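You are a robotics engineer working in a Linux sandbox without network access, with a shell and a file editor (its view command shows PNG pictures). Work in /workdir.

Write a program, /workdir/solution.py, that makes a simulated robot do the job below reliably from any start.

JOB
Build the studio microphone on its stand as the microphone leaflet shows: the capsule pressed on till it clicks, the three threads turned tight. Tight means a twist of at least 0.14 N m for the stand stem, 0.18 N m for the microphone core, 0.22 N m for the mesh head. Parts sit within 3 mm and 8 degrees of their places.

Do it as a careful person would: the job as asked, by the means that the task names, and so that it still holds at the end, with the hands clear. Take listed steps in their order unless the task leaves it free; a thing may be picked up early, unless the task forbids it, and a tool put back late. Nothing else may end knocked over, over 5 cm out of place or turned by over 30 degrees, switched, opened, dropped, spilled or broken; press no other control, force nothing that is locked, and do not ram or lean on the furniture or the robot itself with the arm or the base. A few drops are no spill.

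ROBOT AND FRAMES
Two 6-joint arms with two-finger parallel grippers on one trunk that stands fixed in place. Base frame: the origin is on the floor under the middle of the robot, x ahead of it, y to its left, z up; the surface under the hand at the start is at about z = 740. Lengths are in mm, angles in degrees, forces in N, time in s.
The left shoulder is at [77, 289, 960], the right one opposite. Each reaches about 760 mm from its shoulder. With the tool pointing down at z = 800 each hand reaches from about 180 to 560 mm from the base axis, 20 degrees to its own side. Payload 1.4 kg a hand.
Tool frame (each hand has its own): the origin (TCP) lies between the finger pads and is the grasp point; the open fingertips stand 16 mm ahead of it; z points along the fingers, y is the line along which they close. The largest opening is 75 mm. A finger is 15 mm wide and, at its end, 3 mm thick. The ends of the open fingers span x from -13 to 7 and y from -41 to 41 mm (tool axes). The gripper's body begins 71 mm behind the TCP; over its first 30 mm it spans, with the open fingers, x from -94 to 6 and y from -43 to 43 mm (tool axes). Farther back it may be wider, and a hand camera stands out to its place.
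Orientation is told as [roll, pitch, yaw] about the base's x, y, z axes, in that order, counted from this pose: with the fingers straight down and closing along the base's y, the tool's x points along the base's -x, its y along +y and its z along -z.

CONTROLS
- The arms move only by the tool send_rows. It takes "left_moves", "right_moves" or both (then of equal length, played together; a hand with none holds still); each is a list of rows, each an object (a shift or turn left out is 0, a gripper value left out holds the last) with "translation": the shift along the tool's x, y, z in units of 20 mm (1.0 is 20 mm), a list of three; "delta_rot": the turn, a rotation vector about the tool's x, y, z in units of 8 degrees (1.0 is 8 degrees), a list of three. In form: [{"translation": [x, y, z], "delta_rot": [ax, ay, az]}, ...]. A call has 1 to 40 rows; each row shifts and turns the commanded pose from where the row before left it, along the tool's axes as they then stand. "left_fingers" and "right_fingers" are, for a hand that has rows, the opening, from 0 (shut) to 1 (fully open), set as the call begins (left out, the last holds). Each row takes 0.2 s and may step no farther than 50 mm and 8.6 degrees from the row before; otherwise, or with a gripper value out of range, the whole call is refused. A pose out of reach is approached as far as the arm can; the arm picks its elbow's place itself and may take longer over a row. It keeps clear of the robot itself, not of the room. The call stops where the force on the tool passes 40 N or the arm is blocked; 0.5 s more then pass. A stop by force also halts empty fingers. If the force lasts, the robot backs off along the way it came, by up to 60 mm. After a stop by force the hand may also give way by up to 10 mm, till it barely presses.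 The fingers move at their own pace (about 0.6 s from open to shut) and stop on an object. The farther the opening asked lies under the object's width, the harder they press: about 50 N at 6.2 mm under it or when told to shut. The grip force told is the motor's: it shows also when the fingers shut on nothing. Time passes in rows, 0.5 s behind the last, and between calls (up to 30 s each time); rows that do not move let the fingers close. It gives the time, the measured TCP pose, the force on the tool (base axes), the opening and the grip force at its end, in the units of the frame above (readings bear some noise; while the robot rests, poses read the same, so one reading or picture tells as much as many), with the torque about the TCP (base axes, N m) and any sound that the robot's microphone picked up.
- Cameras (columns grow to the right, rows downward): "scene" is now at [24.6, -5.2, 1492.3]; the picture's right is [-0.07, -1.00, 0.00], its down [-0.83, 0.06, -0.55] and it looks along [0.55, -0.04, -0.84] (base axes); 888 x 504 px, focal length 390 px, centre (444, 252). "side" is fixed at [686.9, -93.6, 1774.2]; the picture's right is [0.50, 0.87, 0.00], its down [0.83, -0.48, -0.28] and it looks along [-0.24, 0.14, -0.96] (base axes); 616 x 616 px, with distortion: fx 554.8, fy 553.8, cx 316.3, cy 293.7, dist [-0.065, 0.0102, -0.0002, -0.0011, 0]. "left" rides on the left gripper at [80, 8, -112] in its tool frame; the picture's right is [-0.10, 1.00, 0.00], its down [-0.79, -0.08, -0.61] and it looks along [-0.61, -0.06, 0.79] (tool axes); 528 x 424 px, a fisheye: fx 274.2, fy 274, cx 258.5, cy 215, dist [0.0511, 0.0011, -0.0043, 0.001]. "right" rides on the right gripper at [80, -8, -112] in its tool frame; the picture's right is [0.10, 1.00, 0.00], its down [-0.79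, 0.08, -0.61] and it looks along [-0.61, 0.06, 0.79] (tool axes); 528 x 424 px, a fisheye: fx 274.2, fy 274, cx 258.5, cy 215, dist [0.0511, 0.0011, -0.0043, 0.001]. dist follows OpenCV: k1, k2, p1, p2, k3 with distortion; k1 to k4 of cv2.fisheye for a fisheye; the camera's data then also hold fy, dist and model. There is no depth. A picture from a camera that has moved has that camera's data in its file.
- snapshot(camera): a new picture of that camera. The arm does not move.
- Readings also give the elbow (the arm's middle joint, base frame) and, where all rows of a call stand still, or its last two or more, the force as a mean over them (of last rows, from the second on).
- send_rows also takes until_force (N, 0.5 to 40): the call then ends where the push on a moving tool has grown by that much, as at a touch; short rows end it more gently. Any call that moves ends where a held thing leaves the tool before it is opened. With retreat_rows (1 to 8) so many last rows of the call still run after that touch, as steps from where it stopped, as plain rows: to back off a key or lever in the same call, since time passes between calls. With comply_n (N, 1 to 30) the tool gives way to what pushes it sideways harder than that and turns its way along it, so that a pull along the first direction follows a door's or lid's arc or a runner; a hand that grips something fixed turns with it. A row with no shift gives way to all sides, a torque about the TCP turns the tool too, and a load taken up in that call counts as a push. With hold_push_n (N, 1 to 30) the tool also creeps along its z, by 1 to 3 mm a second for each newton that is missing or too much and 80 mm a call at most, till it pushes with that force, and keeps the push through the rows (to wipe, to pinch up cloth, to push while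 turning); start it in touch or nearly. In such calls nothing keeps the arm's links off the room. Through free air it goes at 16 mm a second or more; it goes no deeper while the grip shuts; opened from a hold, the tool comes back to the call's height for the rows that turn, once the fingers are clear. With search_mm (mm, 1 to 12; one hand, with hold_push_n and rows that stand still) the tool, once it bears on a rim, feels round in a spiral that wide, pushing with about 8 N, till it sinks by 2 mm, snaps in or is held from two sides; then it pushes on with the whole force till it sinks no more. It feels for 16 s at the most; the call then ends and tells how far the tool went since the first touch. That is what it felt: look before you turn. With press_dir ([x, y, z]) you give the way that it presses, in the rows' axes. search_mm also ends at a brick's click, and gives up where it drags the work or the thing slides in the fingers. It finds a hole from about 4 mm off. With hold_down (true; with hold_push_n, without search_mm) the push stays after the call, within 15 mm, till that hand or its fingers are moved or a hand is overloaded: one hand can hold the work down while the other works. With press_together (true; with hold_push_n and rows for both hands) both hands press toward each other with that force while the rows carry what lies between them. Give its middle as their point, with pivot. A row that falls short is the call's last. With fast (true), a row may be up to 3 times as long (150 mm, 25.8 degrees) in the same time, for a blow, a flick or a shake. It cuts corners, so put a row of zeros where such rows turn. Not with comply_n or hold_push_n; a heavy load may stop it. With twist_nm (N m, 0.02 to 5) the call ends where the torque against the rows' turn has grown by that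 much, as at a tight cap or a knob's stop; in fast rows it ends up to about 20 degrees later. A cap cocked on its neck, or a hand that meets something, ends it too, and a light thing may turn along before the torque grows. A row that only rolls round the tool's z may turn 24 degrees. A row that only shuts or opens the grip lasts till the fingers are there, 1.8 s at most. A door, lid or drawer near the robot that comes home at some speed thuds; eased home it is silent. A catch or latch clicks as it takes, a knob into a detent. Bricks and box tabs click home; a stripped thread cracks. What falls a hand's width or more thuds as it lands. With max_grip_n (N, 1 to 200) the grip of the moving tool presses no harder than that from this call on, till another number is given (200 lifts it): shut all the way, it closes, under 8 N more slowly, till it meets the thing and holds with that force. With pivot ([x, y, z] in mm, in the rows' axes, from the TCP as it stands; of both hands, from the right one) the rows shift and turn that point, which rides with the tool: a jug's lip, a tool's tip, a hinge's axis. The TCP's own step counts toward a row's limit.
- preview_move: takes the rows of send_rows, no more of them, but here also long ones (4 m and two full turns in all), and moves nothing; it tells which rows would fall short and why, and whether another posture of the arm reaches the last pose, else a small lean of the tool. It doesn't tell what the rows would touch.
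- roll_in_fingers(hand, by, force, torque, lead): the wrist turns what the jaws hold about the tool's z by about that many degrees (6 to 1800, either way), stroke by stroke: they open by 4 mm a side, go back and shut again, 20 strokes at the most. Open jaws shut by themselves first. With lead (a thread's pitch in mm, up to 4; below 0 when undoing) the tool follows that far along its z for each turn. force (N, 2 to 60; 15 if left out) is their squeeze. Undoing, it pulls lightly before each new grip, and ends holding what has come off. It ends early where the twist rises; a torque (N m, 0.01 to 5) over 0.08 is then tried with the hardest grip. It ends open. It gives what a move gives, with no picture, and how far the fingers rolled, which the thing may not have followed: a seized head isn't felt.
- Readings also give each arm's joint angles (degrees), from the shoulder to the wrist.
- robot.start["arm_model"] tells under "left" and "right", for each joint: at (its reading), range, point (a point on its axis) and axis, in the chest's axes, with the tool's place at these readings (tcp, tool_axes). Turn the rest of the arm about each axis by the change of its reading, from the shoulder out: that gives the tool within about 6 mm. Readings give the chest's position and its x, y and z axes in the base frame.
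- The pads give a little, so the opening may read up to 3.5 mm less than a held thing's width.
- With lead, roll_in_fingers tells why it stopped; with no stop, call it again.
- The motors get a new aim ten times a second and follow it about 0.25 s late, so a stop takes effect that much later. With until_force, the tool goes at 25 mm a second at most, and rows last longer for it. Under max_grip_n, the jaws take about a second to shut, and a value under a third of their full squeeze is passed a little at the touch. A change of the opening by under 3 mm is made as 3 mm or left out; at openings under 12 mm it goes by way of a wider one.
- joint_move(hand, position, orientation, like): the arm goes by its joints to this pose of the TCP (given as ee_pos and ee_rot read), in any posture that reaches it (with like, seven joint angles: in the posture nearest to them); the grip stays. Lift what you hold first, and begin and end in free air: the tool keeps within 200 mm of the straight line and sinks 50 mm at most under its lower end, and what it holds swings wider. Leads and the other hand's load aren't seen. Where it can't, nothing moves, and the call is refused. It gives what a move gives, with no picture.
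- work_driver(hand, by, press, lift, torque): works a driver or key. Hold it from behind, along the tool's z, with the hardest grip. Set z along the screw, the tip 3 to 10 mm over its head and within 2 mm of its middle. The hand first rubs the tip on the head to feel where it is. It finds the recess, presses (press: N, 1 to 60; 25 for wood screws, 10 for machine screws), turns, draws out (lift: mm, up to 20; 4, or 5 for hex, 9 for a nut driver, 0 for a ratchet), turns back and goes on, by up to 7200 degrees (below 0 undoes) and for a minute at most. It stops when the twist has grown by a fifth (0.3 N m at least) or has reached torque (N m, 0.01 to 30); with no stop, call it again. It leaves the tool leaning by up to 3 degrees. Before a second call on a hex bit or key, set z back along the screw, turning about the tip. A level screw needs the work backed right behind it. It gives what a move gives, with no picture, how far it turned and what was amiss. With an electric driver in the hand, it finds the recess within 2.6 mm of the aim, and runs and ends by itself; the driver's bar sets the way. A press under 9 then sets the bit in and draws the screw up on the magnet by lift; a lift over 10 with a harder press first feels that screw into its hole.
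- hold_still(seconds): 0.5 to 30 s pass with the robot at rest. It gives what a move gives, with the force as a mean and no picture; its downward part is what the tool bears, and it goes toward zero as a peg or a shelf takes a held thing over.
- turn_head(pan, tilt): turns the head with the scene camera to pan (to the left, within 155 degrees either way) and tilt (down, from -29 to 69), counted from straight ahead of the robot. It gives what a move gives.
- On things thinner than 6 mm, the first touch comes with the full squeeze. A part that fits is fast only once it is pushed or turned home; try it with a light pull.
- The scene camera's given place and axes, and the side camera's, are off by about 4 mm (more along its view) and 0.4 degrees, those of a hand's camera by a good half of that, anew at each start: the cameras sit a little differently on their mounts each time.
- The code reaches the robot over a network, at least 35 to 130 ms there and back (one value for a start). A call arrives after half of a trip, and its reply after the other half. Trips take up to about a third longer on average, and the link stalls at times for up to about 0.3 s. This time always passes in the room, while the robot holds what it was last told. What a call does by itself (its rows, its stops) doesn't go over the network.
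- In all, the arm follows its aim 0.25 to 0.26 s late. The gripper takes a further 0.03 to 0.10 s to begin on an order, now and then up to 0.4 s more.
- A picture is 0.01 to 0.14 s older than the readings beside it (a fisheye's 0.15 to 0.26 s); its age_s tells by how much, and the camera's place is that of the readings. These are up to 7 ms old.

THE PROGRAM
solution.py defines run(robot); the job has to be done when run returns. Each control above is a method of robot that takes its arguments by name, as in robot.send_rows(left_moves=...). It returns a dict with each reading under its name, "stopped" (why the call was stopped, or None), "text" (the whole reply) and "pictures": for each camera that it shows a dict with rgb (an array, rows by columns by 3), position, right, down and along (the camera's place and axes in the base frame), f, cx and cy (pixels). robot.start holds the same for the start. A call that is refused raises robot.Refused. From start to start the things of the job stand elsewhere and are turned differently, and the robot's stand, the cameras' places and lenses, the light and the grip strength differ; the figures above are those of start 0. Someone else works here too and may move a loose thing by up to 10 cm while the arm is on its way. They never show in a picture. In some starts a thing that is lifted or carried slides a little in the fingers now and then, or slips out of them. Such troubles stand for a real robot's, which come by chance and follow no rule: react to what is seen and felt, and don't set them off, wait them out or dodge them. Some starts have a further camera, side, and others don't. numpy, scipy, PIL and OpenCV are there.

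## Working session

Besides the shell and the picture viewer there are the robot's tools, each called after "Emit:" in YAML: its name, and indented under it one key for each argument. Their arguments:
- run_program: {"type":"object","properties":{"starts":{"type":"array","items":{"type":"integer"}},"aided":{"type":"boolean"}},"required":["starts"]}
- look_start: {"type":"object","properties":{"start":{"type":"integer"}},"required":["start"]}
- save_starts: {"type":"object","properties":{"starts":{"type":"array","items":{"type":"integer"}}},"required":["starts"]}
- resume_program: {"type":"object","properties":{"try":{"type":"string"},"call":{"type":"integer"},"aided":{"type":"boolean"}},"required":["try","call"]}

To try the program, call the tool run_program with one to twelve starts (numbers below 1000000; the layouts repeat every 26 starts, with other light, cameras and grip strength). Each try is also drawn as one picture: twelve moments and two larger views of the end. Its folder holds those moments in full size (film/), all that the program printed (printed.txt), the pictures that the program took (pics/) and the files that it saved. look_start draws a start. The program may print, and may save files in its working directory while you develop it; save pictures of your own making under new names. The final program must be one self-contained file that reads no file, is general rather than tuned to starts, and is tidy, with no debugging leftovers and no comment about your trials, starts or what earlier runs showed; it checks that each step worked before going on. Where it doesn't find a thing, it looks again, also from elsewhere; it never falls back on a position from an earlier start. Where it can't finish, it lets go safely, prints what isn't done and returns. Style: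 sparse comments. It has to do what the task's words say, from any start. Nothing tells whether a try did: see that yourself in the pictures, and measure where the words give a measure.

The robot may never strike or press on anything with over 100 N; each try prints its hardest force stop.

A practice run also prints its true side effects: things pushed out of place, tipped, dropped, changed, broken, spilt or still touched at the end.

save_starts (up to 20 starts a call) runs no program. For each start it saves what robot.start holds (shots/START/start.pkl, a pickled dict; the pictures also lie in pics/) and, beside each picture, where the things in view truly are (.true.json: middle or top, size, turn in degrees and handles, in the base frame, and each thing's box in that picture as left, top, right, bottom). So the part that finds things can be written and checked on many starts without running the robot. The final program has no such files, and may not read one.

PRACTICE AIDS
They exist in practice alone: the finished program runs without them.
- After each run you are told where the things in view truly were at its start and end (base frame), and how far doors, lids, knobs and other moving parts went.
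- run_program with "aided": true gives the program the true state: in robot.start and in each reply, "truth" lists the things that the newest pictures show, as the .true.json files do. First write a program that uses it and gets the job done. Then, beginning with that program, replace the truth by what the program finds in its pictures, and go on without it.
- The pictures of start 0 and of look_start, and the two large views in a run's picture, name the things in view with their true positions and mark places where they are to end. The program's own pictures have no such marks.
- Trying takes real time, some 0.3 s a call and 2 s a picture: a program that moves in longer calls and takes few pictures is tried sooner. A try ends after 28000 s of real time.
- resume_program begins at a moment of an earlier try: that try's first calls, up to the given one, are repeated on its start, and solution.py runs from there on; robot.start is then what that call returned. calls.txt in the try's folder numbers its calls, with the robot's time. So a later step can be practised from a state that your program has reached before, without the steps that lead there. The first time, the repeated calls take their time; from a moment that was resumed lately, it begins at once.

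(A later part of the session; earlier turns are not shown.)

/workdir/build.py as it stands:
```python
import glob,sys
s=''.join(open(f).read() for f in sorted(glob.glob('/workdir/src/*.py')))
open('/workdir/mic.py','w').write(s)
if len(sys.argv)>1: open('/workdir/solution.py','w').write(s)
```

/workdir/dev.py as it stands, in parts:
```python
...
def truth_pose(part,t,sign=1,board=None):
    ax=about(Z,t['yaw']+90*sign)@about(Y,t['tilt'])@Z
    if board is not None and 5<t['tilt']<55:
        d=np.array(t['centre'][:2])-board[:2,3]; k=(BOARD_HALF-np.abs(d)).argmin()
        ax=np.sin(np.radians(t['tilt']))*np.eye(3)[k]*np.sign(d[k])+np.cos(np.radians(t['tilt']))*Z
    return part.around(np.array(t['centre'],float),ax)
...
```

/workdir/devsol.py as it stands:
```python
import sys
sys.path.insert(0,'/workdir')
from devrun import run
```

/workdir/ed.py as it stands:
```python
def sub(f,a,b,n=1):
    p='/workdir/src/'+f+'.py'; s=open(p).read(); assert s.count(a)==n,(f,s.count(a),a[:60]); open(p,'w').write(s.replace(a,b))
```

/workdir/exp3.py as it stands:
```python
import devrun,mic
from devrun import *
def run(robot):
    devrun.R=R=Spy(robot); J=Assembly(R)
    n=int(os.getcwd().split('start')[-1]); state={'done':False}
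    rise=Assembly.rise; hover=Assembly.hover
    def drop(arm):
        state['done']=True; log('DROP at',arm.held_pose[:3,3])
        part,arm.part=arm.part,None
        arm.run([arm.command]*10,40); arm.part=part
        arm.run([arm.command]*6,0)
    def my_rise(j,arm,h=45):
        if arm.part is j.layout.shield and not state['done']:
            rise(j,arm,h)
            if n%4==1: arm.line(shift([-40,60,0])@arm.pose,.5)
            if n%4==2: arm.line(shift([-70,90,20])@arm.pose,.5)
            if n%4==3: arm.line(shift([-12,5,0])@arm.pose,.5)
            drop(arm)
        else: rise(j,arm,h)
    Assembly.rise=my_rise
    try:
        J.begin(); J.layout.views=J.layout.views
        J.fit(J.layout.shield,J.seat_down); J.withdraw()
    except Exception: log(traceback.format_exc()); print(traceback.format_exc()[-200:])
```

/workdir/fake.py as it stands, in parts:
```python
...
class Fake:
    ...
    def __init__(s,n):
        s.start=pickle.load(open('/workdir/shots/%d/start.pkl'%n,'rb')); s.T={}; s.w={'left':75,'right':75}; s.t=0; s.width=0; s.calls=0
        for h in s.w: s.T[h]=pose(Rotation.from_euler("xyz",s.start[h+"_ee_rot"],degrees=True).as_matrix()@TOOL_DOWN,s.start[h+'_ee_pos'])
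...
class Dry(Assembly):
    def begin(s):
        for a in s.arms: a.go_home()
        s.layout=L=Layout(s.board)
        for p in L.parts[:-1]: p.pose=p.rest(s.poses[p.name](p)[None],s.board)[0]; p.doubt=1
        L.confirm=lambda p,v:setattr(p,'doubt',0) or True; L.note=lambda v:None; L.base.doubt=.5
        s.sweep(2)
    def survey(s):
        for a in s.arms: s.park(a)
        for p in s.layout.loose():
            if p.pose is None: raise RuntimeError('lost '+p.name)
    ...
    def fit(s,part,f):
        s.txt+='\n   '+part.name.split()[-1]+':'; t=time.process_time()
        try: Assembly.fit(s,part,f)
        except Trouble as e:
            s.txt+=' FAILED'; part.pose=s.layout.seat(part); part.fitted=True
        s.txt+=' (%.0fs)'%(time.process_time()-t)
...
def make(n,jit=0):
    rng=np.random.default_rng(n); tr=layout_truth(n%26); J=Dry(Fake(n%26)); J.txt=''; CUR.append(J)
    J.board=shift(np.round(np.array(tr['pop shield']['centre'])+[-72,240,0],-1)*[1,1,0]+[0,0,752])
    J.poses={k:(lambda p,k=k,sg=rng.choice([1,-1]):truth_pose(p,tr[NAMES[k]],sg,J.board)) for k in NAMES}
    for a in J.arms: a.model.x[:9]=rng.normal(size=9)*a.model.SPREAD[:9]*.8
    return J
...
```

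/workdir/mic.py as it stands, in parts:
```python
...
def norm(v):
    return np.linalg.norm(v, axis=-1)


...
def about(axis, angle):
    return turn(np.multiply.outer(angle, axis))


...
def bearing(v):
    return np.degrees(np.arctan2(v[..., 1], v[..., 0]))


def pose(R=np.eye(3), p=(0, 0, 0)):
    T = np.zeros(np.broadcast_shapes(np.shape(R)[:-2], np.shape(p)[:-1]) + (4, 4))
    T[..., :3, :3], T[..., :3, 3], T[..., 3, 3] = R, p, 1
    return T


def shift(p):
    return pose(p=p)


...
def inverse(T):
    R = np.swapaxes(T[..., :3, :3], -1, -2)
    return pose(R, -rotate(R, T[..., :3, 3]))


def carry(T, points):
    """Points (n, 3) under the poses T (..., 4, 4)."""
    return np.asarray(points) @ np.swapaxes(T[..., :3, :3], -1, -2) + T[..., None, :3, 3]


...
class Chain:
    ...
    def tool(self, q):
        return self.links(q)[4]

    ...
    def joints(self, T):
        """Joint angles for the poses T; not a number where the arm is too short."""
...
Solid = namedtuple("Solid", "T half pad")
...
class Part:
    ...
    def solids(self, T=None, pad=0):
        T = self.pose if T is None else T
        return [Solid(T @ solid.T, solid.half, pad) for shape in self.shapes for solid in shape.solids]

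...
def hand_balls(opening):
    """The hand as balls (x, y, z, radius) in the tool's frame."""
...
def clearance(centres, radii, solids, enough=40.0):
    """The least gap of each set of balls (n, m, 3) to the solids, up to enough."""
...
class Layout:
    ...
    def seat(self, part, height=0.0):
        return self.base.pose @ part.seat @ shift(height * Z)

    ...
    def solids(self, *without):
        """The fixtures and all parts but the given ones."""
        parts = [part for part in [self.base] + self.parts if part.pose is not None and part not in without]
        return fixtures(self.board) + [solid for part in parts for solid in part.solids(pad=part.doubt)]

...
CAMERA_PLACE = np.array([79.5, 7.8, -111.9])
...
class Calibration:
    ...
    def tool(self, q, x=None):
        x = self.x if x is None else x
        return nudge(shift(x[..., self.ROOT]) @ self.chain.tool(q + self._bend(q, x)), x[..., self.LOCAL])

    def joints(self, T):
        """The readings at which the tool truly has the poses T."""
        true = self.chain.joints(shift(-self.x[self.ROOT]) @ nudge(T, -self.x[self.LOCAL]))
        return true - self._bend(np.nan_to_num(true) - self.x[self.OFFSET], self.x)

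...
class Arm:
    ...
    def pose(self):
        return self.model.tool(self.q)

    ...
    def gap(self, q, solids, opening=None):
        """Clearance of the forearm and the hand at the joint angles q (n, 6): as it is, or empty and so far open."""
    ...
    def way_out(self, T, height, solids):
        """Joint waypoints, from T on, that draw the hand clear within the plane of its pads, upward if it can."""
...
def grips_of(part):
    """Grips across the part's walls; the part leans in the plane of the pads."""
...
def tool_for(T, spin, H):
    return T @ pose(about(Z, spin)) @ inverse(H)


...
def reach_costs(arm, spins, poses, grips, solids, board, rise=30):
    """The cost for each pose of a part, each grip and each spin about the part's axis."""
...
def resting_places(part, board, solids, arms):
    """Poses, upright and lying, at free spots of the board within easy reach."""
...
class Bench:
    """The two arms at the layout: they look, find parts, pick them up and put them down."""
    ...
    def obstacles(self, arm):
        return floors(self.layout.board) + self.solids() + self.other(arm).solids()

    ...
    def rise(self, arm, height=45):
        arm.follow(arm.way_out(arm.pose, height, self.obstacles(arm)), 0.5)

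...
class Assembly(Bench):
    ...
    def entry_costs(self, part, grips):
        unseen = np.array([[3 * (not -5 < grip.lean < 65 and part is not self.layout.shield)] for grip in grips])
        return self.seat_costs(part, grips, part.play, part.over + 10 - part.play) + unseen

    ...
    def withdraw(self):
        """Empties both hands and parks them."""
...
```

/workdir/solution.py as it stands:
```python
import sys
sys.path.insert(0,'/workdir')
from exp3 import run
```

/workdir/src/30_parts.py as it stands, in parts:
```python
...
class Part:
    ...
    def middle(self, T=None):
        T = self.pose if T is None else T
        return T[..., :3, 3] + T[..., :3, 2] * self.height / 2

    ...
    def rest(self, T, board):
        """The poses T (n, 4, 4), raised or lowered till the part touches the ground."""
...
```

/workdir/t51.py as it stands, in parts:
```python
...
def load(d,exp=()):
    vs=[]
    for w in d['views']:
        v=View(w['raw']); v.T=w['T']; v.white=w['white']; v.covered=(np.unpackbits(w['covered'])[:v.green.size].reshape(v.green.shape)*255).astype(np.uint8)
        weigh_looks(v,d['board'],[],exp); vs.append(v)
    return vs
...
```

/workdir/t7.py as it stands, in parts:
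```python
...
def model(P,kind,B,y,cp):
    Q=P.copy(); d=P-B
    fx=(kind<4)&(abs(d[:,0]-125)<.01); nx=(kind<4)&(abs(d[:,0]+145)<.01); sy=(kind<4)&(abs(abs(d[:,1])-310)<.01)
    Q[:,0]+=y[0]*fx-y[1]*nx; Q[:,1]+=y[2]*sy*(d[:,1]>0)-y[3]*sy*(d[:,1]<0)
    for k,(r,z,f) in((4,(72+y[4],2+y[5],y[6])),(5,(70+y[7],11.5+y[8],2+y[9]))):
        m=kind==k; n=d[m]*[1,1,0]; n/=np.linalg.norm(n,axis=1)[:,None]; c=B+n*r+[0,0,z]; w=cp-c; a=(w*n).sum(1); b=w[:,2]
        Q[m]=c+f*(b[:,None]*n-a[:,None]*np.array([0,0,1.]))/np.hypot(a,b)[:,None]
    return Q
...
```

```bash
cd /workdir; awk '$1>=50 && $1<=95' runs/051_start6/log.txt | cut -c1-230; grep -h -A6 "felt pop" runs/045_start*/log.txt runs/043_start*/log.txt | grep "lowered\|fit pop" | cut -c1-200 | head -60
```

```text
  55  142  184   fit pop shield prior [ 1.9 -0.1 34.6] tilt [ 0.1 -0. ] -> [ 0.2 -0.1 31.2] tilt [2.5 0.1] e 1.12 c 1.60 anch [0. 0. 0.] [ 0.4 -0.1  0.2] TRUE [ 1.   0.  29.5] y90 t3
  61  154  200   fit pop shield prior [-2.4  0.8 16.6] tilt [-0.1  0.2] -> [-1.   0.7 16.9] tilt [-0.6  0.2] e 1.11 c 1.74 anch [-0.4 -1.4 -2.2] [ 0.8 -0.2  0.4] TRUE [ 1.   1.  17.5] y90 t1
  65  162  210   fit pop shield prior [-2.6  1.8 21. ] tilt [-0.1  0. ] -> [-0.3  1.5 20.4] tilt [ 0.4 -0.5] e 1.12 c 1.62 anch [0. 0. 0.] [ 1.4 -0.2  0.4] TRUE [ 0.   1.  20.5] y91 t1
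  69  178  226  felt pop shield 1 [-1.3  1.8 -2.1] w 13.2
  69  178  226  lower from [-1.3  2.2 13.9] tilt [0.  0.2]
  73  186  238  lowered [0.4 0.5 0.4] tilt [-0.4 -0.4] effort [ 0.5 -0.3 -1.4  0.1  0.1  0. ]
  75  186  242   fit pop shield prior [-0.3 -0.3 -1.6] tilt [-0.4 -0.4] -> [-1.   0.2  1.6] tilt [-0.5 -0.4] e 1.18 c 1.68 anch [-0.1 -1.2 -2. ] [ 0.  -0.2  0.4] TRUE [0.  1.  0.5] y91 t1
  81  194  259   fit pop shield prior [0. 0. 0.] tilt [0. 0.] -> [-3.3  0.1  8.1] tilt [-26.3  -0.6] e -0.04 c -1.83 anch [0. 0. 0.] [ 3.2 -0.8  1.1] TRUE [ 49.  -53.  -90.5] y64 t100
  81  194  259   TROUBLE the pop shield is not on the stand < inspect seat_down fit
  81  194  259 PRINT Trouble with the pop shield: the pop shield is not on the stand.
  81  194  259 withdraw
  86  212  271    LEAD at park right [-0.  -0.1 -1.   0.8 -0.3 -0.3]
  94  224  285   fit pop shield prior [0. 0. 0.] tilt [0. 0.] -> [-0.4 -2.  15.7] tilt [-16.7  18. ] e 0.02 c -1.72 anch [ 0.1 -0.2  0.1] [0.2 0.  0. ] TRUE [ 49.  -53.  -90.5] y64 t100
  94  224  285   TROUBLE the pop shield is not on the stand < inspect recover fit
 728 1642 2368  lowered [-0.8  0.8 -0.4] tilt [-0.  -0.1] effort [ 0.8  0.1 -0.6 -0.   0.  -0.1]
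 730 1642 2373   fit pop shield prior [-0.5  1.1 -0.3] tilt [0.1 0.1] -> [-1.1  0.7  0. ] tilt [-0.4 -0.2] e 0.98 c 1.49 anch [ 0.1 -0.2  0.2] [0.4 0.  0. ] TRUE [0.  0.  0.5] y-90 t0
 736 1653 2392   fit pop shield prior [0. 0. 0.] tilt [0. 0.] -> [-1.2  0.6  0.4] tilt [-0.4 -0.2] e 1.08 c 1.11 anch [-0.9 -0.2 -1.1] [ 0.4 -0.1  0.2] TRUE [-1.   1.   0.5] y-89 t0
 705 1572 2152  lowered [-0.2 -0.   0.1] tilt [ 0.2 -0.1] effort [ 1.7  0.  -1.   0.  -0.1  0.1]
 707 1572 2157   fit pop shield prior [-0.6  0.6  0.3] tilt [0. 0.] -> [-0.5  0.3 -0.3] tilt [-0.1 -0.1] e 0.90 c 1.43 anch [ 0.  -0.2  0. ] [ 0.6 -0.2  0.4] TRUE [0.  0.  0.5] y-90 t0
 713 1582 2172   fit pop shield prior [0. 0. 0.] tilt [0. 0.] -> [-0.7  0.1  1.3] tilt [-0.2 -0.2] e 1.05 c 1.49 anch [-0.1  0.2 -0.2] [ 0.4 -0.   0. ] TRUE [-1.   0.   0.5] y-90 t0
 705 1551 2276  lowered [0.3 0.2 0.4] tilt [-0.  -0.1] effort [ 0.9  0.5 -0.8 -0.  -0.  -0. ]
 707 1551 2282   fit pop shield prior [ 0.4  0.  -0.1] tilt [-0. -0.] -> [-0.3  0.7  0.9] tilt [-0.1  0.3] e 0.99 c 1.51 anch [ 0.  -0.4  0. ] [ 0.2 -0.2  0.4] TRUE [1.  0.  0.5] y-91 t0
 713 1561 2301   fit pop shield prior [0. 0. 0.] tilt [0. 0.] -> [-0.6  0.8  1.2] tilt [ 0.  -0.3] e 0.92 c 1.44 anch [ 0.  -0.4  0. ] [ 0.  -0.1  0.2] TRUE [0.  1.  0.5] y-91 t0
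 716 1630 2418  lowered [-0.4  0.9 -0.6] tilt [ 0.2 -0.1] effort [ 0.6  0.1 -0.5 -0.  -0.1 -0. ]
 718 1630 2423   fit pop shield prior [ 0.1  0.9 -0.7] tilt [0.3 0.1] -> [-1.2  0.8 -0.4] tilt [-0.6  0. ] e 1.07 c 1.26 anch [ 0.  -0.4  0. ] [ 0.4  0.2 -0.4] TRUE [0.  1.  0.5] y-90 t0
 724 1640 2439   fit pop shield prior [0. 0. 0.] tilt [0. 0.] -> [-0.6  1.3  0.6] tilt [-0.1 -0. ] e 1.11 c 1.20 anch [-0.2 -0.2 -0.3] [ 0.2  0.1 -0.2] TRUE [0.  1.  0.5] y-91 t0
 698 1574 2276  lowered [-0.1  0.3  0.2] tilt [ 0.4 -0.1] effort [-0.1 -0.4  0.4  0.  -0.1  0.1]
 700 1574 2281   fit pop shield prior [ 1.3  0.5 -0.2] tilt [0.3 0.1] -> [-0.5  0.4 -5.4] tilt [-0.1 -0.2] e 0.88 c 1.74 anch [-0.1 -0.  -0.2] [-1.4  0.3 -0.5] TRUE [1.  1.  1.5] y-90 t1
 706 1584 2299   fit pop shield prior [0. 0. 0.] tilt [0. 0.] -> [-0.8  0.3  1.2] tilt [-0.3 -0.2] e 0.95 c 1.55 anch [-0.3  0.2 -0.5] [ 0.4 -0.1  0.2] TRUE [0.  1.  0.5] y-91 t0
 609 1338 2011  lowered [-0.5  1.   0.4] tilt [ 0.1 -0.1] effort [ 1.7  0.1 -2.7  0.  -0.   0. ]
 611 1338 2017   fit pop shield prior [ 0.9  1.  -0. ] tilt [0.  0.1] -> [-0.4  0.9 -0. ] tilt [-0.  -0.1] e 1.09 c 1.29 anch [-0.1 -0.4 -0.2] [-1.   0.1 -0.2] TRUE [1.  0.  0.5] y-90 t0
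 617 1349 2033   fit pop shield prior [0. 0. 0.] tilt [0. 0.] -> [-0.9  0.6  0.9] tilt [-0.4 -0.2] e 1.11 c 1.43 anch [-0.5  0.4 -0.6] [ 0.4 -0.1  0.2] TRUE [-1.   1.   0.5] y-90 t0
 692 1480 2205  lowered [-0.5  0.8  0.3] tilt [ 0.3 -0.3] effort [ 0.2  0.6 -0.4 -0.1 -0.1 -0.1]
 694 1480 2209   fit pop shield prior [ 1.  -0.3 -0.4] tilt [ 0.2 -0.2] -> [-0.   0.   0.2] tilt [ 0.  -0.1] e 1.04 c 1.59 anch [-0.1 -0.  -0.2] [ 0.2 -0.1  0.2] TRUE [0.  0.  0.5] y-91 t0
 700 1490 2225   fit pop shield prior [0. 0. 0.] tilt [0. 0.] -> [-0.4  0.6  0.8] tilt [-0.1 -0.1] e 1.09 c 1.23 anch [-0.2 -0.2 -0.3] [ 0.2 -0.   0. ] TRUE [0.  1.  0.5] y-91 t0
 691 1506 1750  lowered [-0.8  0.8  2.3] tilt [-0.1 -0. ] effort [ 1.5  0.7 -6.  -0.  -0.1 -0.1]
 693 1506 1755   fit pop shield prior [-1.4  1.2  3. ] tilt [-0.4  0.2] -> [-1.2  1.1  4.8] tilt [-0.9  0.3] e 0.89 c -0.25 anch [0. 0. 0.] [ 0.8 -0.2  0.4] TRUE [0.  0.  0.5] y-90 t1
 699 1515 1768   fit pop shield prior [0. 0. 0.] tilt [0. 0.] -> [-0.7  0.9  1.9] tilt [-0.5 -0.5] e 0.84 c -0.29 anch [-0.2 -0.4 -0.3] [ 0.8 -0.1  0.2] TRUE [-1.   1.   0.5] y-90 t0
 683 1539 1820  lowered [-0.8 -0.3  0.1] tilt [-0. -0.] effort [ 2.2  0.5 -6.  -0.   0.  -0.1]
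 685 1539 1825   fit pop shield prior [-0.6  0.8  2.8] tilt [-0.4  0.1] -> [-1.   0.7  4.6] tilt [-0.4 -0.1] e 1.07 c 0.51 anch [ 0.  -0.4  0. ] [ 0.4 -0.2  0.4] TRUE [1.  2.  0.5] y-90 t0
 691 1550 1842   fit pop shield prior [0. 0. 0.] tilt [0. 0.] -> [-0.5  0.5  5.4] tilt [-0.2 -0.2] e 0.97 c 0.17 anch [-0.1 -0.4 -0.2] [ 0.4 -0.1  0.2] TRUE [0.  1.  0.5] y-90 t0
 873 1925 2256  lowered [-0.1  0.2  0.9] tilt [-0.   0.1] effort [ 1.3  0.  -5.2  0.  -0.1  0.1]
 875 1925 2261   fit pop shield prior [-0.7  1.5  2.7] tilt [-0.4  0.4] -> [-0.5  1.2 -1.9] tilt [-0.3  0. ] e 1.01 c 1.28 anch [-0.   0.2  0. ] [ 0.2 -0.2  0.4] TRUE [1.  2.  0.5] y-91 t0
 881 1936 2276   fit pop shield prior [0. 0. 0.] tilt [0. 0.] -> [1.7 0.6 6.7] tilt [ 1.1 -0.2] e 1.03 c 0.70 anch [-0.2 -0.6 -0.4] [ 0.2 -0.1  0.2] TRUE [2.  1.  0.5] y-91 t1
 703 1589 1914  lowered [-1.1  0.7  2.7] tilt [-0.4  0.1] effort [ 1.6  0.8 -6.1 -0.  -0.  -0.1]
 705 1589 1918   fit pop shield prior [-0.9  0.7  3.9] tilt [-0.5  0.1] -> [-1.6  1.2 -1.7] tilt [-0.6  0.3] e 0.90 c 0.58 anch [0.  0.2 0.2] [ 0.2  0.2 -0.4] TRUE [0.  1.  0.5] y-90 t0
 711 1601 1933   fit pop shield prior [0. 0. 0.] tilt [0. 0.] -> [-0.9  0.8  0.6] tilt [-0.3 -0.5] e 1.01 c 0.86 anch [-0.1 -0.6 -0.6] [ 1.2 -0.   0. ] TRUE [0.  1.  0.5] y-90 t0
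 737 1657 1838  lowered [-1.   1.3  2.1] tilt [-0.1  0.2] effort [ 1.1  0.7 -5.8  0.  -0.  -0.2]
 739 1657 1842   fit pop shield prior [-0.3  1.5  2.7] tilt [-0.4  0.4] -> [-1.5  1.9 -1.4] tilt [-0.9  0.7] e 0.99 c 0.27 anch [ 0.  -0.8  0. ] [ 0.4 -0.2  0.5] TRUE [0.  1.  0.5] y-92 t0
 745 1667 1857   fit pop shield prior [0. 0. 0.] tilt [0. 0.] -> [2.1 0.5 5.6] tilt [ 1.5 -0.2] e 0.97 c 0.43 anch [-0.2 -0.2 -0.3] [ 1.6 -0.4  0.5] TRUE [3.  1.  0.5] y-91 t1
 710 1541 1719  lowered [-1.2  0.6  1.6] tilt [-0.2  0.2] effort [ 1.7  0.3 -5.7  0.  -0.   0.1]
 712 1541 1724   fit pop shield prior [-0.1  1.   3.1] tilt [-0.4  0.4] -> [-1.7  0.6  3.9] tilt [-0.8  0.2] e 0.98 c 0.44 anch [-0.  -0.8 -0.2] [-0.4 -0.2  0.4] TRUE [0.  2.  0.5] y-91 t0
 718 1551 1740   fit pop shield prior [0. 0. 0.] tilt [0. 0.] -> [-0.6  0.6  5.1] tilt [-0.3 -0.2] e 0.95 c 0.52 anch [-0.3 -0.  -0.5] [ 0.8 -0.2  0.3] TRUE [0.  1.  0.5] y-91 t0
```

```bash
cd /workdir; sed -n 74,84p runs/051_start6/calls.txt | cut -c1-260; cat pic.py | head -30; ls runs/051_start6/pics | grep png | tr '\n' ' '
```

```text
74 185.9 s snapshot
75 186.0 s snapshot
76 188.6 s send_rows
77 189.9 s send_rows
78 192.1 s send_rows
79 194.3 s send_rows
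80 194.4 s snapshot
81 194.5 s snapshot
82 198.5 s send_rows
83 200.9 s send_rows
84 205.1 s send_rows
import sys,glob,cv2,numpy as np,re
# pic.py RUN START call call ... -> pics/a.png (pictures of these snapshot calls)
d=glob.glob(f'runs/{int(sys.argv[1]):03d}_start{sys.argv[2]}')[0]
snaps=[int(l.split()[0]) for l in open(d+'/calls.txt') if 'snapshot' in l]
fs=sorted((f for f in glob.glob(d+'/pics/*.png') if not f.split('/')[-1].startswith('000')),key=lambda f:int(f.split('/')[-1].split('_')[0]))
assert len(fs)==len(snaps),(len(fs),len(snaps))
ims=[]
for c in map(int,sys.argv[3:]):
    k=max(i for i,s in enumerate(snaps) if s<=c); im=cv2.imread(fs[k])
    im=cv2.resize(im,(747,424))[:,110:638] if 'scene' in fs[k] else im[::-1,::-1]
    im=(255*(im/255.)**.75).astype(np.uint8).copy(); cv2.putText(im,'%d %s'%(snaps[k],fs[k].split('/')[-1]),(30,20),0,.6,(0,255,255),2); ims.append(im)
n=min(3,len(ims))
while len(ims)%n: ims.append(ims[0]*0)
cv2.imwrite('pics/a.png',np.vstack([np.hstack(ims[i:i+n]) for i in range(0,len(ims),n)]))
000_left.png 000_right.png 000_scene.png 000_side.png 004_scene.png 005_scene.png 008_left.png 010_left.png 015_right.png 018_right.png 024_right.png 028_right.png 051_scene.png 054_right.png 057_right.png 070_right.png 071_left.png 078_right.png 079_left.png 082_right.png 083_left.png 094_right.png 095_left.png 101_right.png 102_left.png 117_left.png 118_right.png 123_scene.png 125_left.png 129_scene.png 131_left.png 133_left.png 136_left.png 138_left.png 140_left.png 142_left.png 147_right.png 149_right.png 151_right.png 153_right.png 157_scene.png 159_left.png 161_left.png 163_left.png 166_left.png 168_left.png 170_left.png 174_right.png 177_right.png 179_right.png 181_right.png 186_right.png 189_right.png 191_right.png 194_right.png 205_right.png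 206_left.png 211_right.png 212_left.png 230_right.png 231_left.png 236_right.png 237_left.png 
```

```bash
cd /workdir; python3 pic.py 51 6 74 75 80 81
```

```text
(no output)
```

View /workdir/pics/a.png

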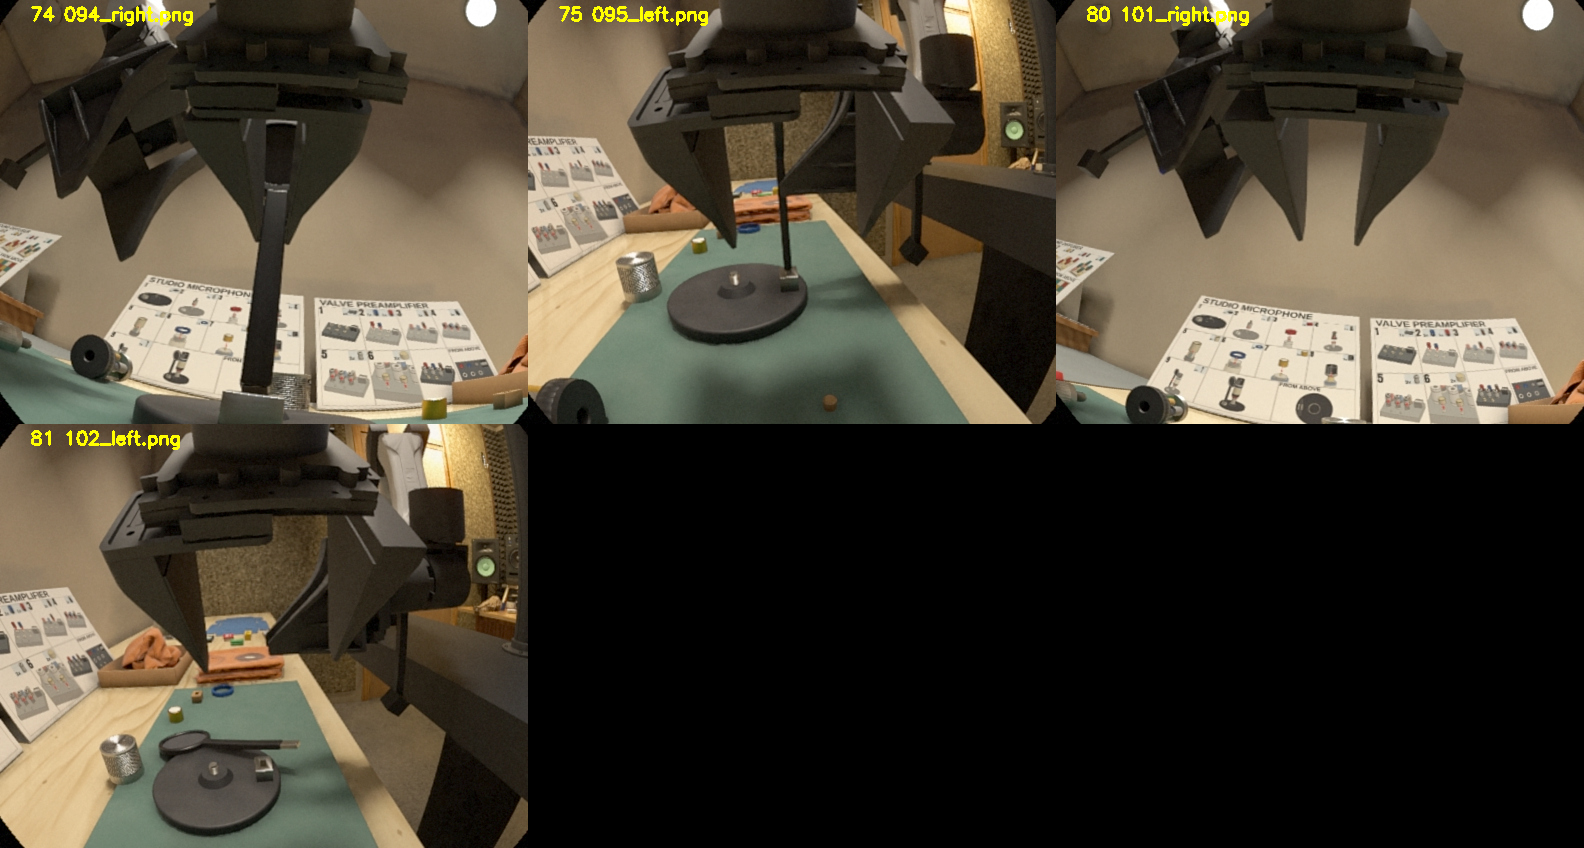

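```bash
cd /workdir; cat > t57.py <<'E'
from fake import *
J=make(6); J.begin(); L=J.layout; p=L.shield; arm=J.arms[1]
for f in ('094_right','101_right'):
    d=json.load(open('runs/051_start6/pics/%s.json'%f)); print(d['position'],d['along'])
g=min(grips_of(p),key=lambda g:norm(g.H[:3,3]-[96.7,0,23.8])+abs(g.lean-85)+(g.H[1,1]<0)*9+(g.width!=14)*9)
p.pose,p.fitted,p.doubt=L.seat(p),True,0
T=tool_for(p.pose,0,g.H); arm.q=arm.model.joints(T); arm.opening=28.5; print(arm.q,T[:3,3],carry(T,[CAMERA_PLACE*[1,-1,1]]))
w=arm.way_out(T,50,J.obstacles(arm))
for q,ga,gb in zip(w,arm.gap(w,J.obstacles(arm)),arm.gap(w,p.solids())): U=arm.model.tool(q); print(q,U[:3,3],carry(U,[CAMERA_PLACE*[1,-1,1]])[0],'%.1f %.1f'%(ga,gb))
E
sed -n 70,90p fake.py; python3 t57.py
```

```text
    rng=np.random.default_rng(n); tr=layout_truth(n%26); J=Dry(Fake(n%26)); J.txt=''; CUR.append(J)
    J.board=shift(np.round(np.array(tr['pop shield']['centre'])+[-72,240,0],-1)*[1,1,0]+[0,0,752])
    J.poses={k:(lambda p,k=k,sg=rng.choice([1,-1]):truth_pose(p,tr[NAMES[k]],sg,J.board)) for k in NAMES}
    for a in J.arms: a.model.x[:9]=rng.normal(size=9)*a.model.SPREAD[:9]*.8
    return J
def one(a):
    n,only=a; J=make(n)
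    try:
        if only:
            J.begin(); steps=J.screw,J.seat_down,J.screw,J.seat_down,J.seat_down,J.press,J.screw,J.seat_down
            for p,f in zip(J.layout.parts,steps):
                if p.name.split()[-1] in only: J.survey(); J.fit(p,f)
                else: p.pose=J.layout.seat(p); p.fitted=True
        else: J.build([])
        J.withdraw()
    except Trouble as e: J.txt+=' END[%s]'%e
    except Exception: J.txt+=traceback.format_exc()[-500:]
    return '== %d base %s t%.0f'%(n,J.layout.base.pose[:2,3],J.robot.t)+J.txt.replace('\n   ',' | ')
if __name__=='__main__':
    with mp.Pool(2) as P:
        for r in P.imap(one,[(n,sys.argv[2:]) for n in eval(sys.argv[1])]): print(r,flush=True)
[245.5, 27.6, 791.4] [0.8176, 0.0003, 0.5757]
[232.5, 29.9, 840.8] [0.8155, -0.0003, 0.5786]
[  67.2   35.8   43.7 -159.3  -68.   -14.3] [360.7  30.  864.4] [[242.3  22.2 794.9]]
[  67.2   35.8   43.7 -159.3  -68.   -14.3] [360.7  30.  864.4] [242.3  22.2 794.9] 7.2 7.2
[  67.5   35.7   44.  -160.4  -68.4  -13.4] [359.2  30.  867.3] [241.4  22.2 796.9] 7.2 7.2
[  67.8   35.5   44.2 -161.5  -68.8  -12.5] [357.7  30.  870.2] [240.5  22.2 798.9] 7.2 7.2
[  68.1   35.3   44.5 -162.7  -69.1  -11.5] [356.3  30.  873.2] [239.6  22.2 800.8] 7.3 7.3
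[  68.4   35.2   44.7 -163.9  -69.5  -10.5] [354.8  30.  876.1] [238.7  22.2 802.8] 7.6 7.6
[  68.7   35.1   45.  -165.2  -69.8   -9.4] [353.3  30.  879.1] [237.9  22.2 804.8] 8.2 8.2
[  69.    35.    45.2 -166.5  -70.2   -8.4] [351.8  30.  882. ] [237.   22.2 806.8] 7.7 7.7
[  69.2   34.9   45.4 -167.8  -70.5   -7.2] [350.4  30.  884.9] [236.2  22.2 808.8] 6.9 6.9
[  69.5   34.8   45.6 -169.2  -70.8   -6.1] [348.9  30.  887.9] [235.3  22.2 810.8] 7.3 7.3
[  69.8   34.8   45.8 -170.6  -71.1   -4.9] [347.4  30.  890.8] [234.5  22.2 812.8] 8.7 8.7
[  70.1   34.7   46.  -172.   -71.4   -3.7] [346.   30.  893.8] [233.7  22.2 814.8] 10.2 10.2
[  70.4   34.7   46.1 -173.5  -71.7   -2.4] [344.5  30.  896.7] [232.8  22.2 816.9] 11.7 11.7
[  70.7   34.7   46.3 -175.   -72.    -1.1] [343.   30.  899.6] [232.   22.2 818.9] 13.2 13.2
[  71.    34.7   46.4 -176.6  -72.2    0.3] [341.5  30.  902.6] [231.2  22.2 820.9] 14.5 14.5
```

```bash
cd /workdir; python3 - <<'E'
from ed import sub
sub('30_parts','def __init__(self, *profile, T=pose()):','def __init__(self, *profile, T=pose(), pad=0):')
sub('30_parts','''        self.solids = [Solid(T @ shift([0, 0, (low + high) / 2]), (r, (high - low) / 2), 0) for r, low, high, *_ in self.bands]''','''        self.solids = [Solid(T @ shift([0, 0, (low + high) / 2]), (r, (high - low) / 2), pad)
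                       for r, low, high, *_ in self.bands]''')
sub('30_parts','Solid(T @ solid.T, solid.half, pad) for shape','Solid(T @ solid.T, solid.half, solid.pad + pad) for shape')
sub('30_parts','T=pose(about(Y, 90), [-3.5, 0, 163]))],','T=pose(about(Y, 90), [-3.5, 0, 163]), pad=7)],')
E
python3 build.py; cat > t58.py <<'E'
from fake import *
def one(n):
    J=make(n); J.begin(); L=J.layout; p=L.shield
    for q in L.parts[:-1]: q.pose=L.seat(q); q.fitted=True
    out=[]; rise=Bench.rise
    def r(j,arm,h=45):
        a=arm.pose[:3,3].copy(); w=arm.way_out(arm.pose,h,j.obstacles(arm)); rise(j,arm,h)
        out.append('rise %s%s'%(arm.pose[:3,3]-a,'' if p.pose is None else ' disc %.0f'%(arm.gap(w,p.solids()[-1:]).min()+7)))
    Bench.rise=r
    try: J.survey(); J.fit(p,J.seat_down); J.withdraw()
    except Trouble as e: J.txt+=str(e)
    Bench.rise=rise
    return '%d %s %s %s'%(n,L.base.pose[:2,3],J.txt.replace('\n',''),' '.join(out))
if __name__=='__main__':
    with mp.Pool(2) as P:
        for r in P.imap(one,range(26)): print(r,flush=True)
E
export OMP_NUM_THREADS=1 OPENBLAS_NUM_THREADS=1; timeout 550 python3 t58.py
```

```text
0 [480. -70.]    shield: r65/14 (8s) rise [-0.  0. 45.] rise [-35.  -0.  50.] disc 10 rise [-0.  0. 50.] disc 47 rise [-0. -0. 50.] disc 24
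1 [480.  30.]    shield: r65/14 (8s) rise [-0. -0. 45.] rise [-35.  -0.  50.] disc 10 rise [-0.  0. 50.] disc 47 rise [-0. -0. 50.] disc 23
2 [430.  30.]    shield: r65/14 (9s) rise [-0. -0. 45.] rise [-22.1  -0.   44.1] disc 9 rise [-0.  0. 50.] disc 47 rise [-0. -0. 50.] disc 11
3 [530.  30.]    shield: r65/14 (8s) rise [-0. -0. 45.] rise [-35.  -0.  50.] disc 10 rise [-0.  0. 50.] disc 47 rise [-0. -0. 50.] disc 23
4 [480.  30.]    shield: r65/14 (8s) rise [-0. -0. 45.] rise [-35.  -0.  50.] disc 10 rise [-0.  0. 50.] disc 47 rise [-0. -0. 50.] disc 23
5 [480. -70.]    shield: r65/14 (8s) rise [-0.  0. 45.] rise [-35.  -0.  50.] disc 10 rise [-0.  0. 50.] disc 47 rise [-0. -0. 50.] disc 23
6 [430.  30.]    shield: r65/14 (9s) rise [-0. -0. 45.] rise [-22.1  -0.   44.1] disc 9 rise [-0.  0. 50.] disc 47 rise [-0. -0. 50.] disc 11
7 [430. -20.]    shield: r65/14 (9s) rise [-0. -0. 45.] rise [-22.1  -0.   44.1] disc 9 rise [-0.  0. 50.] disc 47 rise [-0. -0. 50.] disc 11
8 [480.  30.]    shield: r65/14 (8s) rise [-0. -0. 45.] rise [-35.  -0.  50.] disc 10 rise [-0.  0. 50.] disc 47 rise [-0. -0. 50.] disc 23
9 [530.  80.]    shield: r65/14 (8s) rise [-0. -0. 45.] rise [-35.  -0.  50.] disc 10 rise [-0.  0. 50.] disc 47 rise [-0. -0. 50.] disc 23
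10 [ 530. -120.]    shield: r65/14 (8s) rise [-0.  0. 45.] rise [-35.  -0.  50.] disc 10 rise [-0.  0. 50.] disc 47 rise [-0. -0. 50.] disc 24
11 [430. -20.]    shield: r65/14 (9s) rise [-0. -0. 45.] rise [-22.1  -0.   44.1] disc 9 rise [-0.  0. 50.] disc 47 rise [-0. -0. 50.] disc 11
12 [480. -20.]    shield: r65/14 (8s) rise [-0. -0. 45.] rise [-35.  -0.  50.] disc 10 rise [-0.  0. 50.] disc 47 rise [-0. -0. 50.] disc 23
13 [ 430. -120.]    shield: r65/14 (9s) rise [-0.  0. 45.] rise [-22.1  -0.   44.1] disc 9 rise [-0.  0. 50.] disc 47 rise [-0. -0. 50.] disc 11
14 [ 530. -120.]    shield: r65/14 (9s) rise [-0.  0. 45.] rise [-35.  -0.  50.] disc 10 rise [-0.  0. 50.] disc 47 rise [-0. -0. 50.] disc 23
15 [480.  80.]    shield: r65/14 (8s) rise [-0. -0. 45.] rise [-35.  -0.  50.] disc 10 rise [-0.  0. 50.] disc 47 rise [-0. -0. 50.] disc 23
16 [430. -70.]    shield: r65/14 (9s) rise [-0.  0. 45.] rise [-22.1  -0.   44.1] disc 9 rise [-0.  0. 50.] disc 47 rise [-0. -0. 50.] disc 11
17 [480.  30.]    shield: r65/14 (9s) rise [-0. -0. 45.] rise [-35.  -0.  50.] disc 10 rise [-0.  0. 50.] disc 47 rise [-0. -0. 50.] disc 23
18 [530. -20.]    shield: r65/14 (9s) rise [-0. -0. 45.] rise [-35.  -0.  50.] disc 10 rise [-0.  0. 50.] disc 47 rise [-0. -0. 50.] disc 23
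19 [580. -70.]    shield: r70/14 (9s) rise [-0.  0. 45.] rise [-35.  -0.  50.] disc 14 rise [-0.  0. 50.] disc 30 rise [-0. -0. 50.] disc 25
20 [ 530. -120.]    shield: r65/14 (9s) rise [-0.  0. 45.] rise [-35.  -0.  50.] disc 10 rise [-0.  0. 50.] disc 47 rise [-0. -0. 50.] disc 24
21 [530. -70.]    shield: r65/14 (8s) rise [-0.  0. 45.] rise [-35.  -0.  50.] disc 10 rise [-0.  0. 50.] disc 47 rise [-0. -0. 50.] disc 23
22 [480. -70.]    shield: r65/14 (8s) rise [-0.  0. 45.] rise [-35.  -0.  50.] disc 10 rise [-0.  0. 50.] disc 47 rise [-0. -0. 50.] disc 23
23 [480.  30.]    shield: r65/14 (8s) rise [-0. -0. 45.] rise [-35.  -0.  50.] disc 10 rise [-0.  0. 50.] disc 47 rise [-0. -0. 50.] disc 23
24 [480. -20.]    shield: r65/14 (8s) rise [-0. -0. 45.] rise [-35.  -0.  50.] disc 10 rise [-0.  0. 50.] disc 47 rise [-0. -0. 50.] disc 23
25 [430.  30.]    shield: r65/14 (9s) rise [-0. -0. 45.] rise [-22.1  -0.   44.1] disc 9 rise [-0.  0. 50.] disc 47 rise [-0. -0. 50.] disc 11
```

```bash
cd /workdir; python3 - <<'E'
from fake import *
J=make(4); J.begin(); L=J.layout; p=L.shield
for q in L.parts[:-1]: q.pose=L.seat(q); q.fitted=True
G=grips_of(p); fin=J.entry_costs(p,G).min(-1)
st=np.array([reach_costs(a,p.spins,[p.pose],G,J.solids(p),L.board)[0,:,0] for a in J.arms])
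tot=fin+st+[g.cost for g in G]
for k in np.argsort(tot[1])[:12]:
    g=G[k]; b=hand_balls(27); print(g.lean,g.H[:3,3],'%.2f fin %.2f st %.2f'%(g.cost,fin[1,k],st[1,k]),'disc %.1f'%(7+clearance(b[None,:,:3],b[:,3],p.solids(g.H)[-1:])[0]), 'stalk z %.0f'%inverse(g.H)[2,3])
E
grep -h "plan pop" runs/045*/log.txt | cut -c18-100
```

```text
65.0 [73.1  0.  44.6] 0.22 fin 0.21 st 0.02 disc 9.7 stalk z 85
70.0 [77.2  0.  39.4] 0.23 fin 0.24 st 0.02 disc 13.2 stalk z 86
75.0 [79.5  0.  31.3] 0.23 fin 0.25 st 0.02 disc 15.4 stalk z 85
65.0 [67.7  0.  42.1] 0.29 fin 0.21 st 0.02 disc 11.8 stalk z 79
70.0 [69.7  0.  36.7] 0.32 fin 0.24 st 0.02 disc 16.9 stalk z 78
75.0 [71.8  0.  29.2] 0.32 fin 0.25 st 0.04 disc 20.2 stalk z 77
65.0 [56.8  0.  37. ] 0.42 fin 0.21 st 0.02 disc 11.8 stalk z 67
70.0 [58.4  0.  32.6] 0.45 fin 0.24 st 0.02 disc 18.8 stalk z 66
65.0 [45.9  0.  31.9] 0.55 fin 0.21 st 0.02 disc 13.7 stalk z 55
70.0 [82.9  0.  41.5] 0.72 fin 0.24 st 0.02 disc 9.4 stalk z 92
75.0 [84.8  0.  34.8] 0.72 fin 0.26 st 0.02 disc 13.2 stalk z 91
80.0 [86.5  0.  26. ] 0.72 fin 0.27 st 0.23 disc 15.4 stalk z 90
an pop shield right lean 60 w 14 [70.4  0.  50.3] cost 0.2 spin 0 askew 0 None
an pop shield right lean 60 w 14 [70.4  0.  50.3] cost 0.2 spin 0 askew 0 None
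an pop shield right lean 60 w 14 [70.4  0.  50.3] cost 0.2 spin 0 askew 0 None
an pop shield right lean 60 w 14 [70.4  0.  50.3] cost 0.2 spin 0 askew 0 None
an pop shield right lean 60 w 14 [70.4  0.  50.3] cost 0.2 spin 0 askew 0 None
an pop shield right lean 60 w 14 [70.4  0.  50.3] cost 0.2 spin 0 askew 0 None
an pop shield right lean 60 w 14 [70.4  0.  50.3] cost 0.2 spin 0 askew 0 None
```

```bash
cd /workdir; sed -i 's/\[-3.5, 0, 163\]), pad=7)/[-3.5, 0, 163]), pad=10)/' src/30_parts.py; sed -i 's/min()+7/min()+10/; s/range(26)/(0,2,3,7,9,10,13,15,16,19)/' t58.py; python3 build.py; export OMP_NUM_THREADS=1 OPENBLAS_NUM_THREADS=1; timeout 550 python3 t58.py
cat > t59.py <<'E'
from fake import *
for n,c,yaw,tilt in ((9,[636,-85,759],-75,95),(15,[633,-201,753],108,95)):
  for sg in (1,-1):
    J=make(n); J.begin(); L=J.layout; p=L.shield
    p.pose=p.rest(truth_pose(p,dict(centre=c,yaw=yaw,tilt=tilt),sg)[None],L.board)[0]; p.doubt=0
    G=grips_of(p); fin=J.entry_costs(p,G).min(-1)
    st=np.array([reach_costs(a,p.spins,[p.pose],G,J.solids(p),L.board)[0,:,0] for a in J.arms])
    print(n,p.middle(),p.pose[:3,2],'start ok',sorted({(h,G[k].lean) for h,k in np.argwhere(np.isfinite(st))}),'fin ok',sorted({G[k].lean for h,k in np.argwhere(np.isfinite(fin)) if G[k].cost>1 and G[k].width==14 and G[k].H[1,1]>0}))
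    pl=resting_places(p,L.board,J.solids(p),J.arms); print(len(pl),[(T[:2,3].round(),bearing(T[:3,2]).round()) for T in pl][:8])
E
python3 t59.py | sed 's/np.float64//g; s/np.int64//g'
```

```text
0 [480. -70.]    shield: r70/14 (9s) rise [-0.  0. 45.] rise [-35.  -0.  50.] disc 14 rise [-0.  0. 50.] disc 50 rise [-0. -0. 50.] disc 25
2 [430.  30.]    shield: r70/14 (10s) rise [-0. -0. 45.] rise [-35.  -0.  50.] disc 14 rise [-0.  0. 50.] disc 50 rise [-0.  -0.  29.4] disc 26
3 [530.  30.]    shield: r70/14 (8s) rise [-0. -0. 45.] rise [-35.  -0.  50.] disc 14 rise [-0.  0. 50.] disc 50 rise [-0. -0. 50.] disc 25
7 [430. -20.]    shield: r70/14 (9s) rise [-0. -0. 45.] rise [-35.  -0.  50.] disc 14 rise [-0.  0. 50.] disc 50 rise [-0.  -0.  23.5] disc 26
9 [530.  80.]    shield: r70/14 (8s) rise [-0. -0. 45.] rise [-35.  -0.  50.] disc 14 rise [-0.  0. 50.] disc 50 rise [-0. -0. 50.] disc 25
10 [ 530. -120.]    shield: r70/14 (9s) rise [-0.  0. 45.] rise [-35.  -0.  50.] disc 14 rise [-0.  0. 50.] disc 50 rise [-0. -0. 50.] disc 25
13 [ 430. -120.]    shield: r70/14 (9s) rise [-0.  0. 45.] rise [-28.8  -0.   41.2] disc 14 rise [-0.  0. 50.] disc 50 rise [-0. -0. 50.] disc 19
15 [480.  80.]    shield: r70/14 (8s) rise [-0. -0. 45.] rise [-35.  -0.  50.] disc 14 rise [-0.  0. 50.] disc 50 rise [-0. -0. 50.] disc 25
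16 [430. -70.]    shield: r70/14 (9s) rise [-0.  0. 45.] rise [-35.  -0.  50.] disc 14 rise [-0.  0. 50.] disc 50 rise [-0. -0. 50.] disc 26
19 [580. -70.]    shield: r70/14 (9s) rise [-0.  0. 45.] rise [-35.  -0.  50.] disc 14 rise [-0.  0. 50.] disc 30 rise [-0. -0. 50.] disc 25
9 [636. -85. 757.] [ 1.   0.3 -0.1] start ok [((1), (115.0)), ((1), (120.0)), ((1), (125.0)), ((1), (130.0)), ((1), (135.0)), ((1), (140.0))] fin ok [(60.0), (65.0), (70.0), (75.0), (80.0), (85.0), (90.0), (95.0)]
5 [(array([488., 193.]), (45.0)), (array([558., 164.]), (90.0)), (array([628., 333.]), (-135.0)), (array([558., 362.]), (-90.0)), (array([ 488., -137.]), (45.0))]
9 [636.  -85.  764.2] [-1.  -0.3 -0.1] start ok [((1), (-60.0)), ((1), (-55.0)), ((1), (-50.0)), ((1), (-45.0))] fin ok [(60.0), (65.0), (70.0), (75.0), (80.0), (85.0), (90.0), (95.0)]
5 [(array([488., 193.]), (45.0)), (array([558., 164.]), (90.0)), (array([628., 333.]), (-135.0)), (array([558., 362.]), (-90.0)), (array([ 488., -137.]), (45.0))]
15 [ 633.  -201.   764.2] [-0.9 -0.3 -0.1] start ok [((1), (-70.0)), ((1), (-65.0)), ((1), (-60.0)), ((1), (-55.0))] fin ok [(60.0), (65.0), (70.0), (75.0), (80.0), (85.0), (90.0)]
0 []
15 [ 633.  -201.   752.9] [ 0.9  0.3 -0.1] start ok [((1), (115.0)), ((1), (120.0)), ((1), (125.0)), ((1), (130.0))] fin ok [(60.0), (65.0), (70.0), (75.0), (80.0), (85.0), (90.0)]
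0 []
```

```bash
cd /workdir; cp devsol.py solution.py; cp -r src old/src_052
```

```text
(no output)
```

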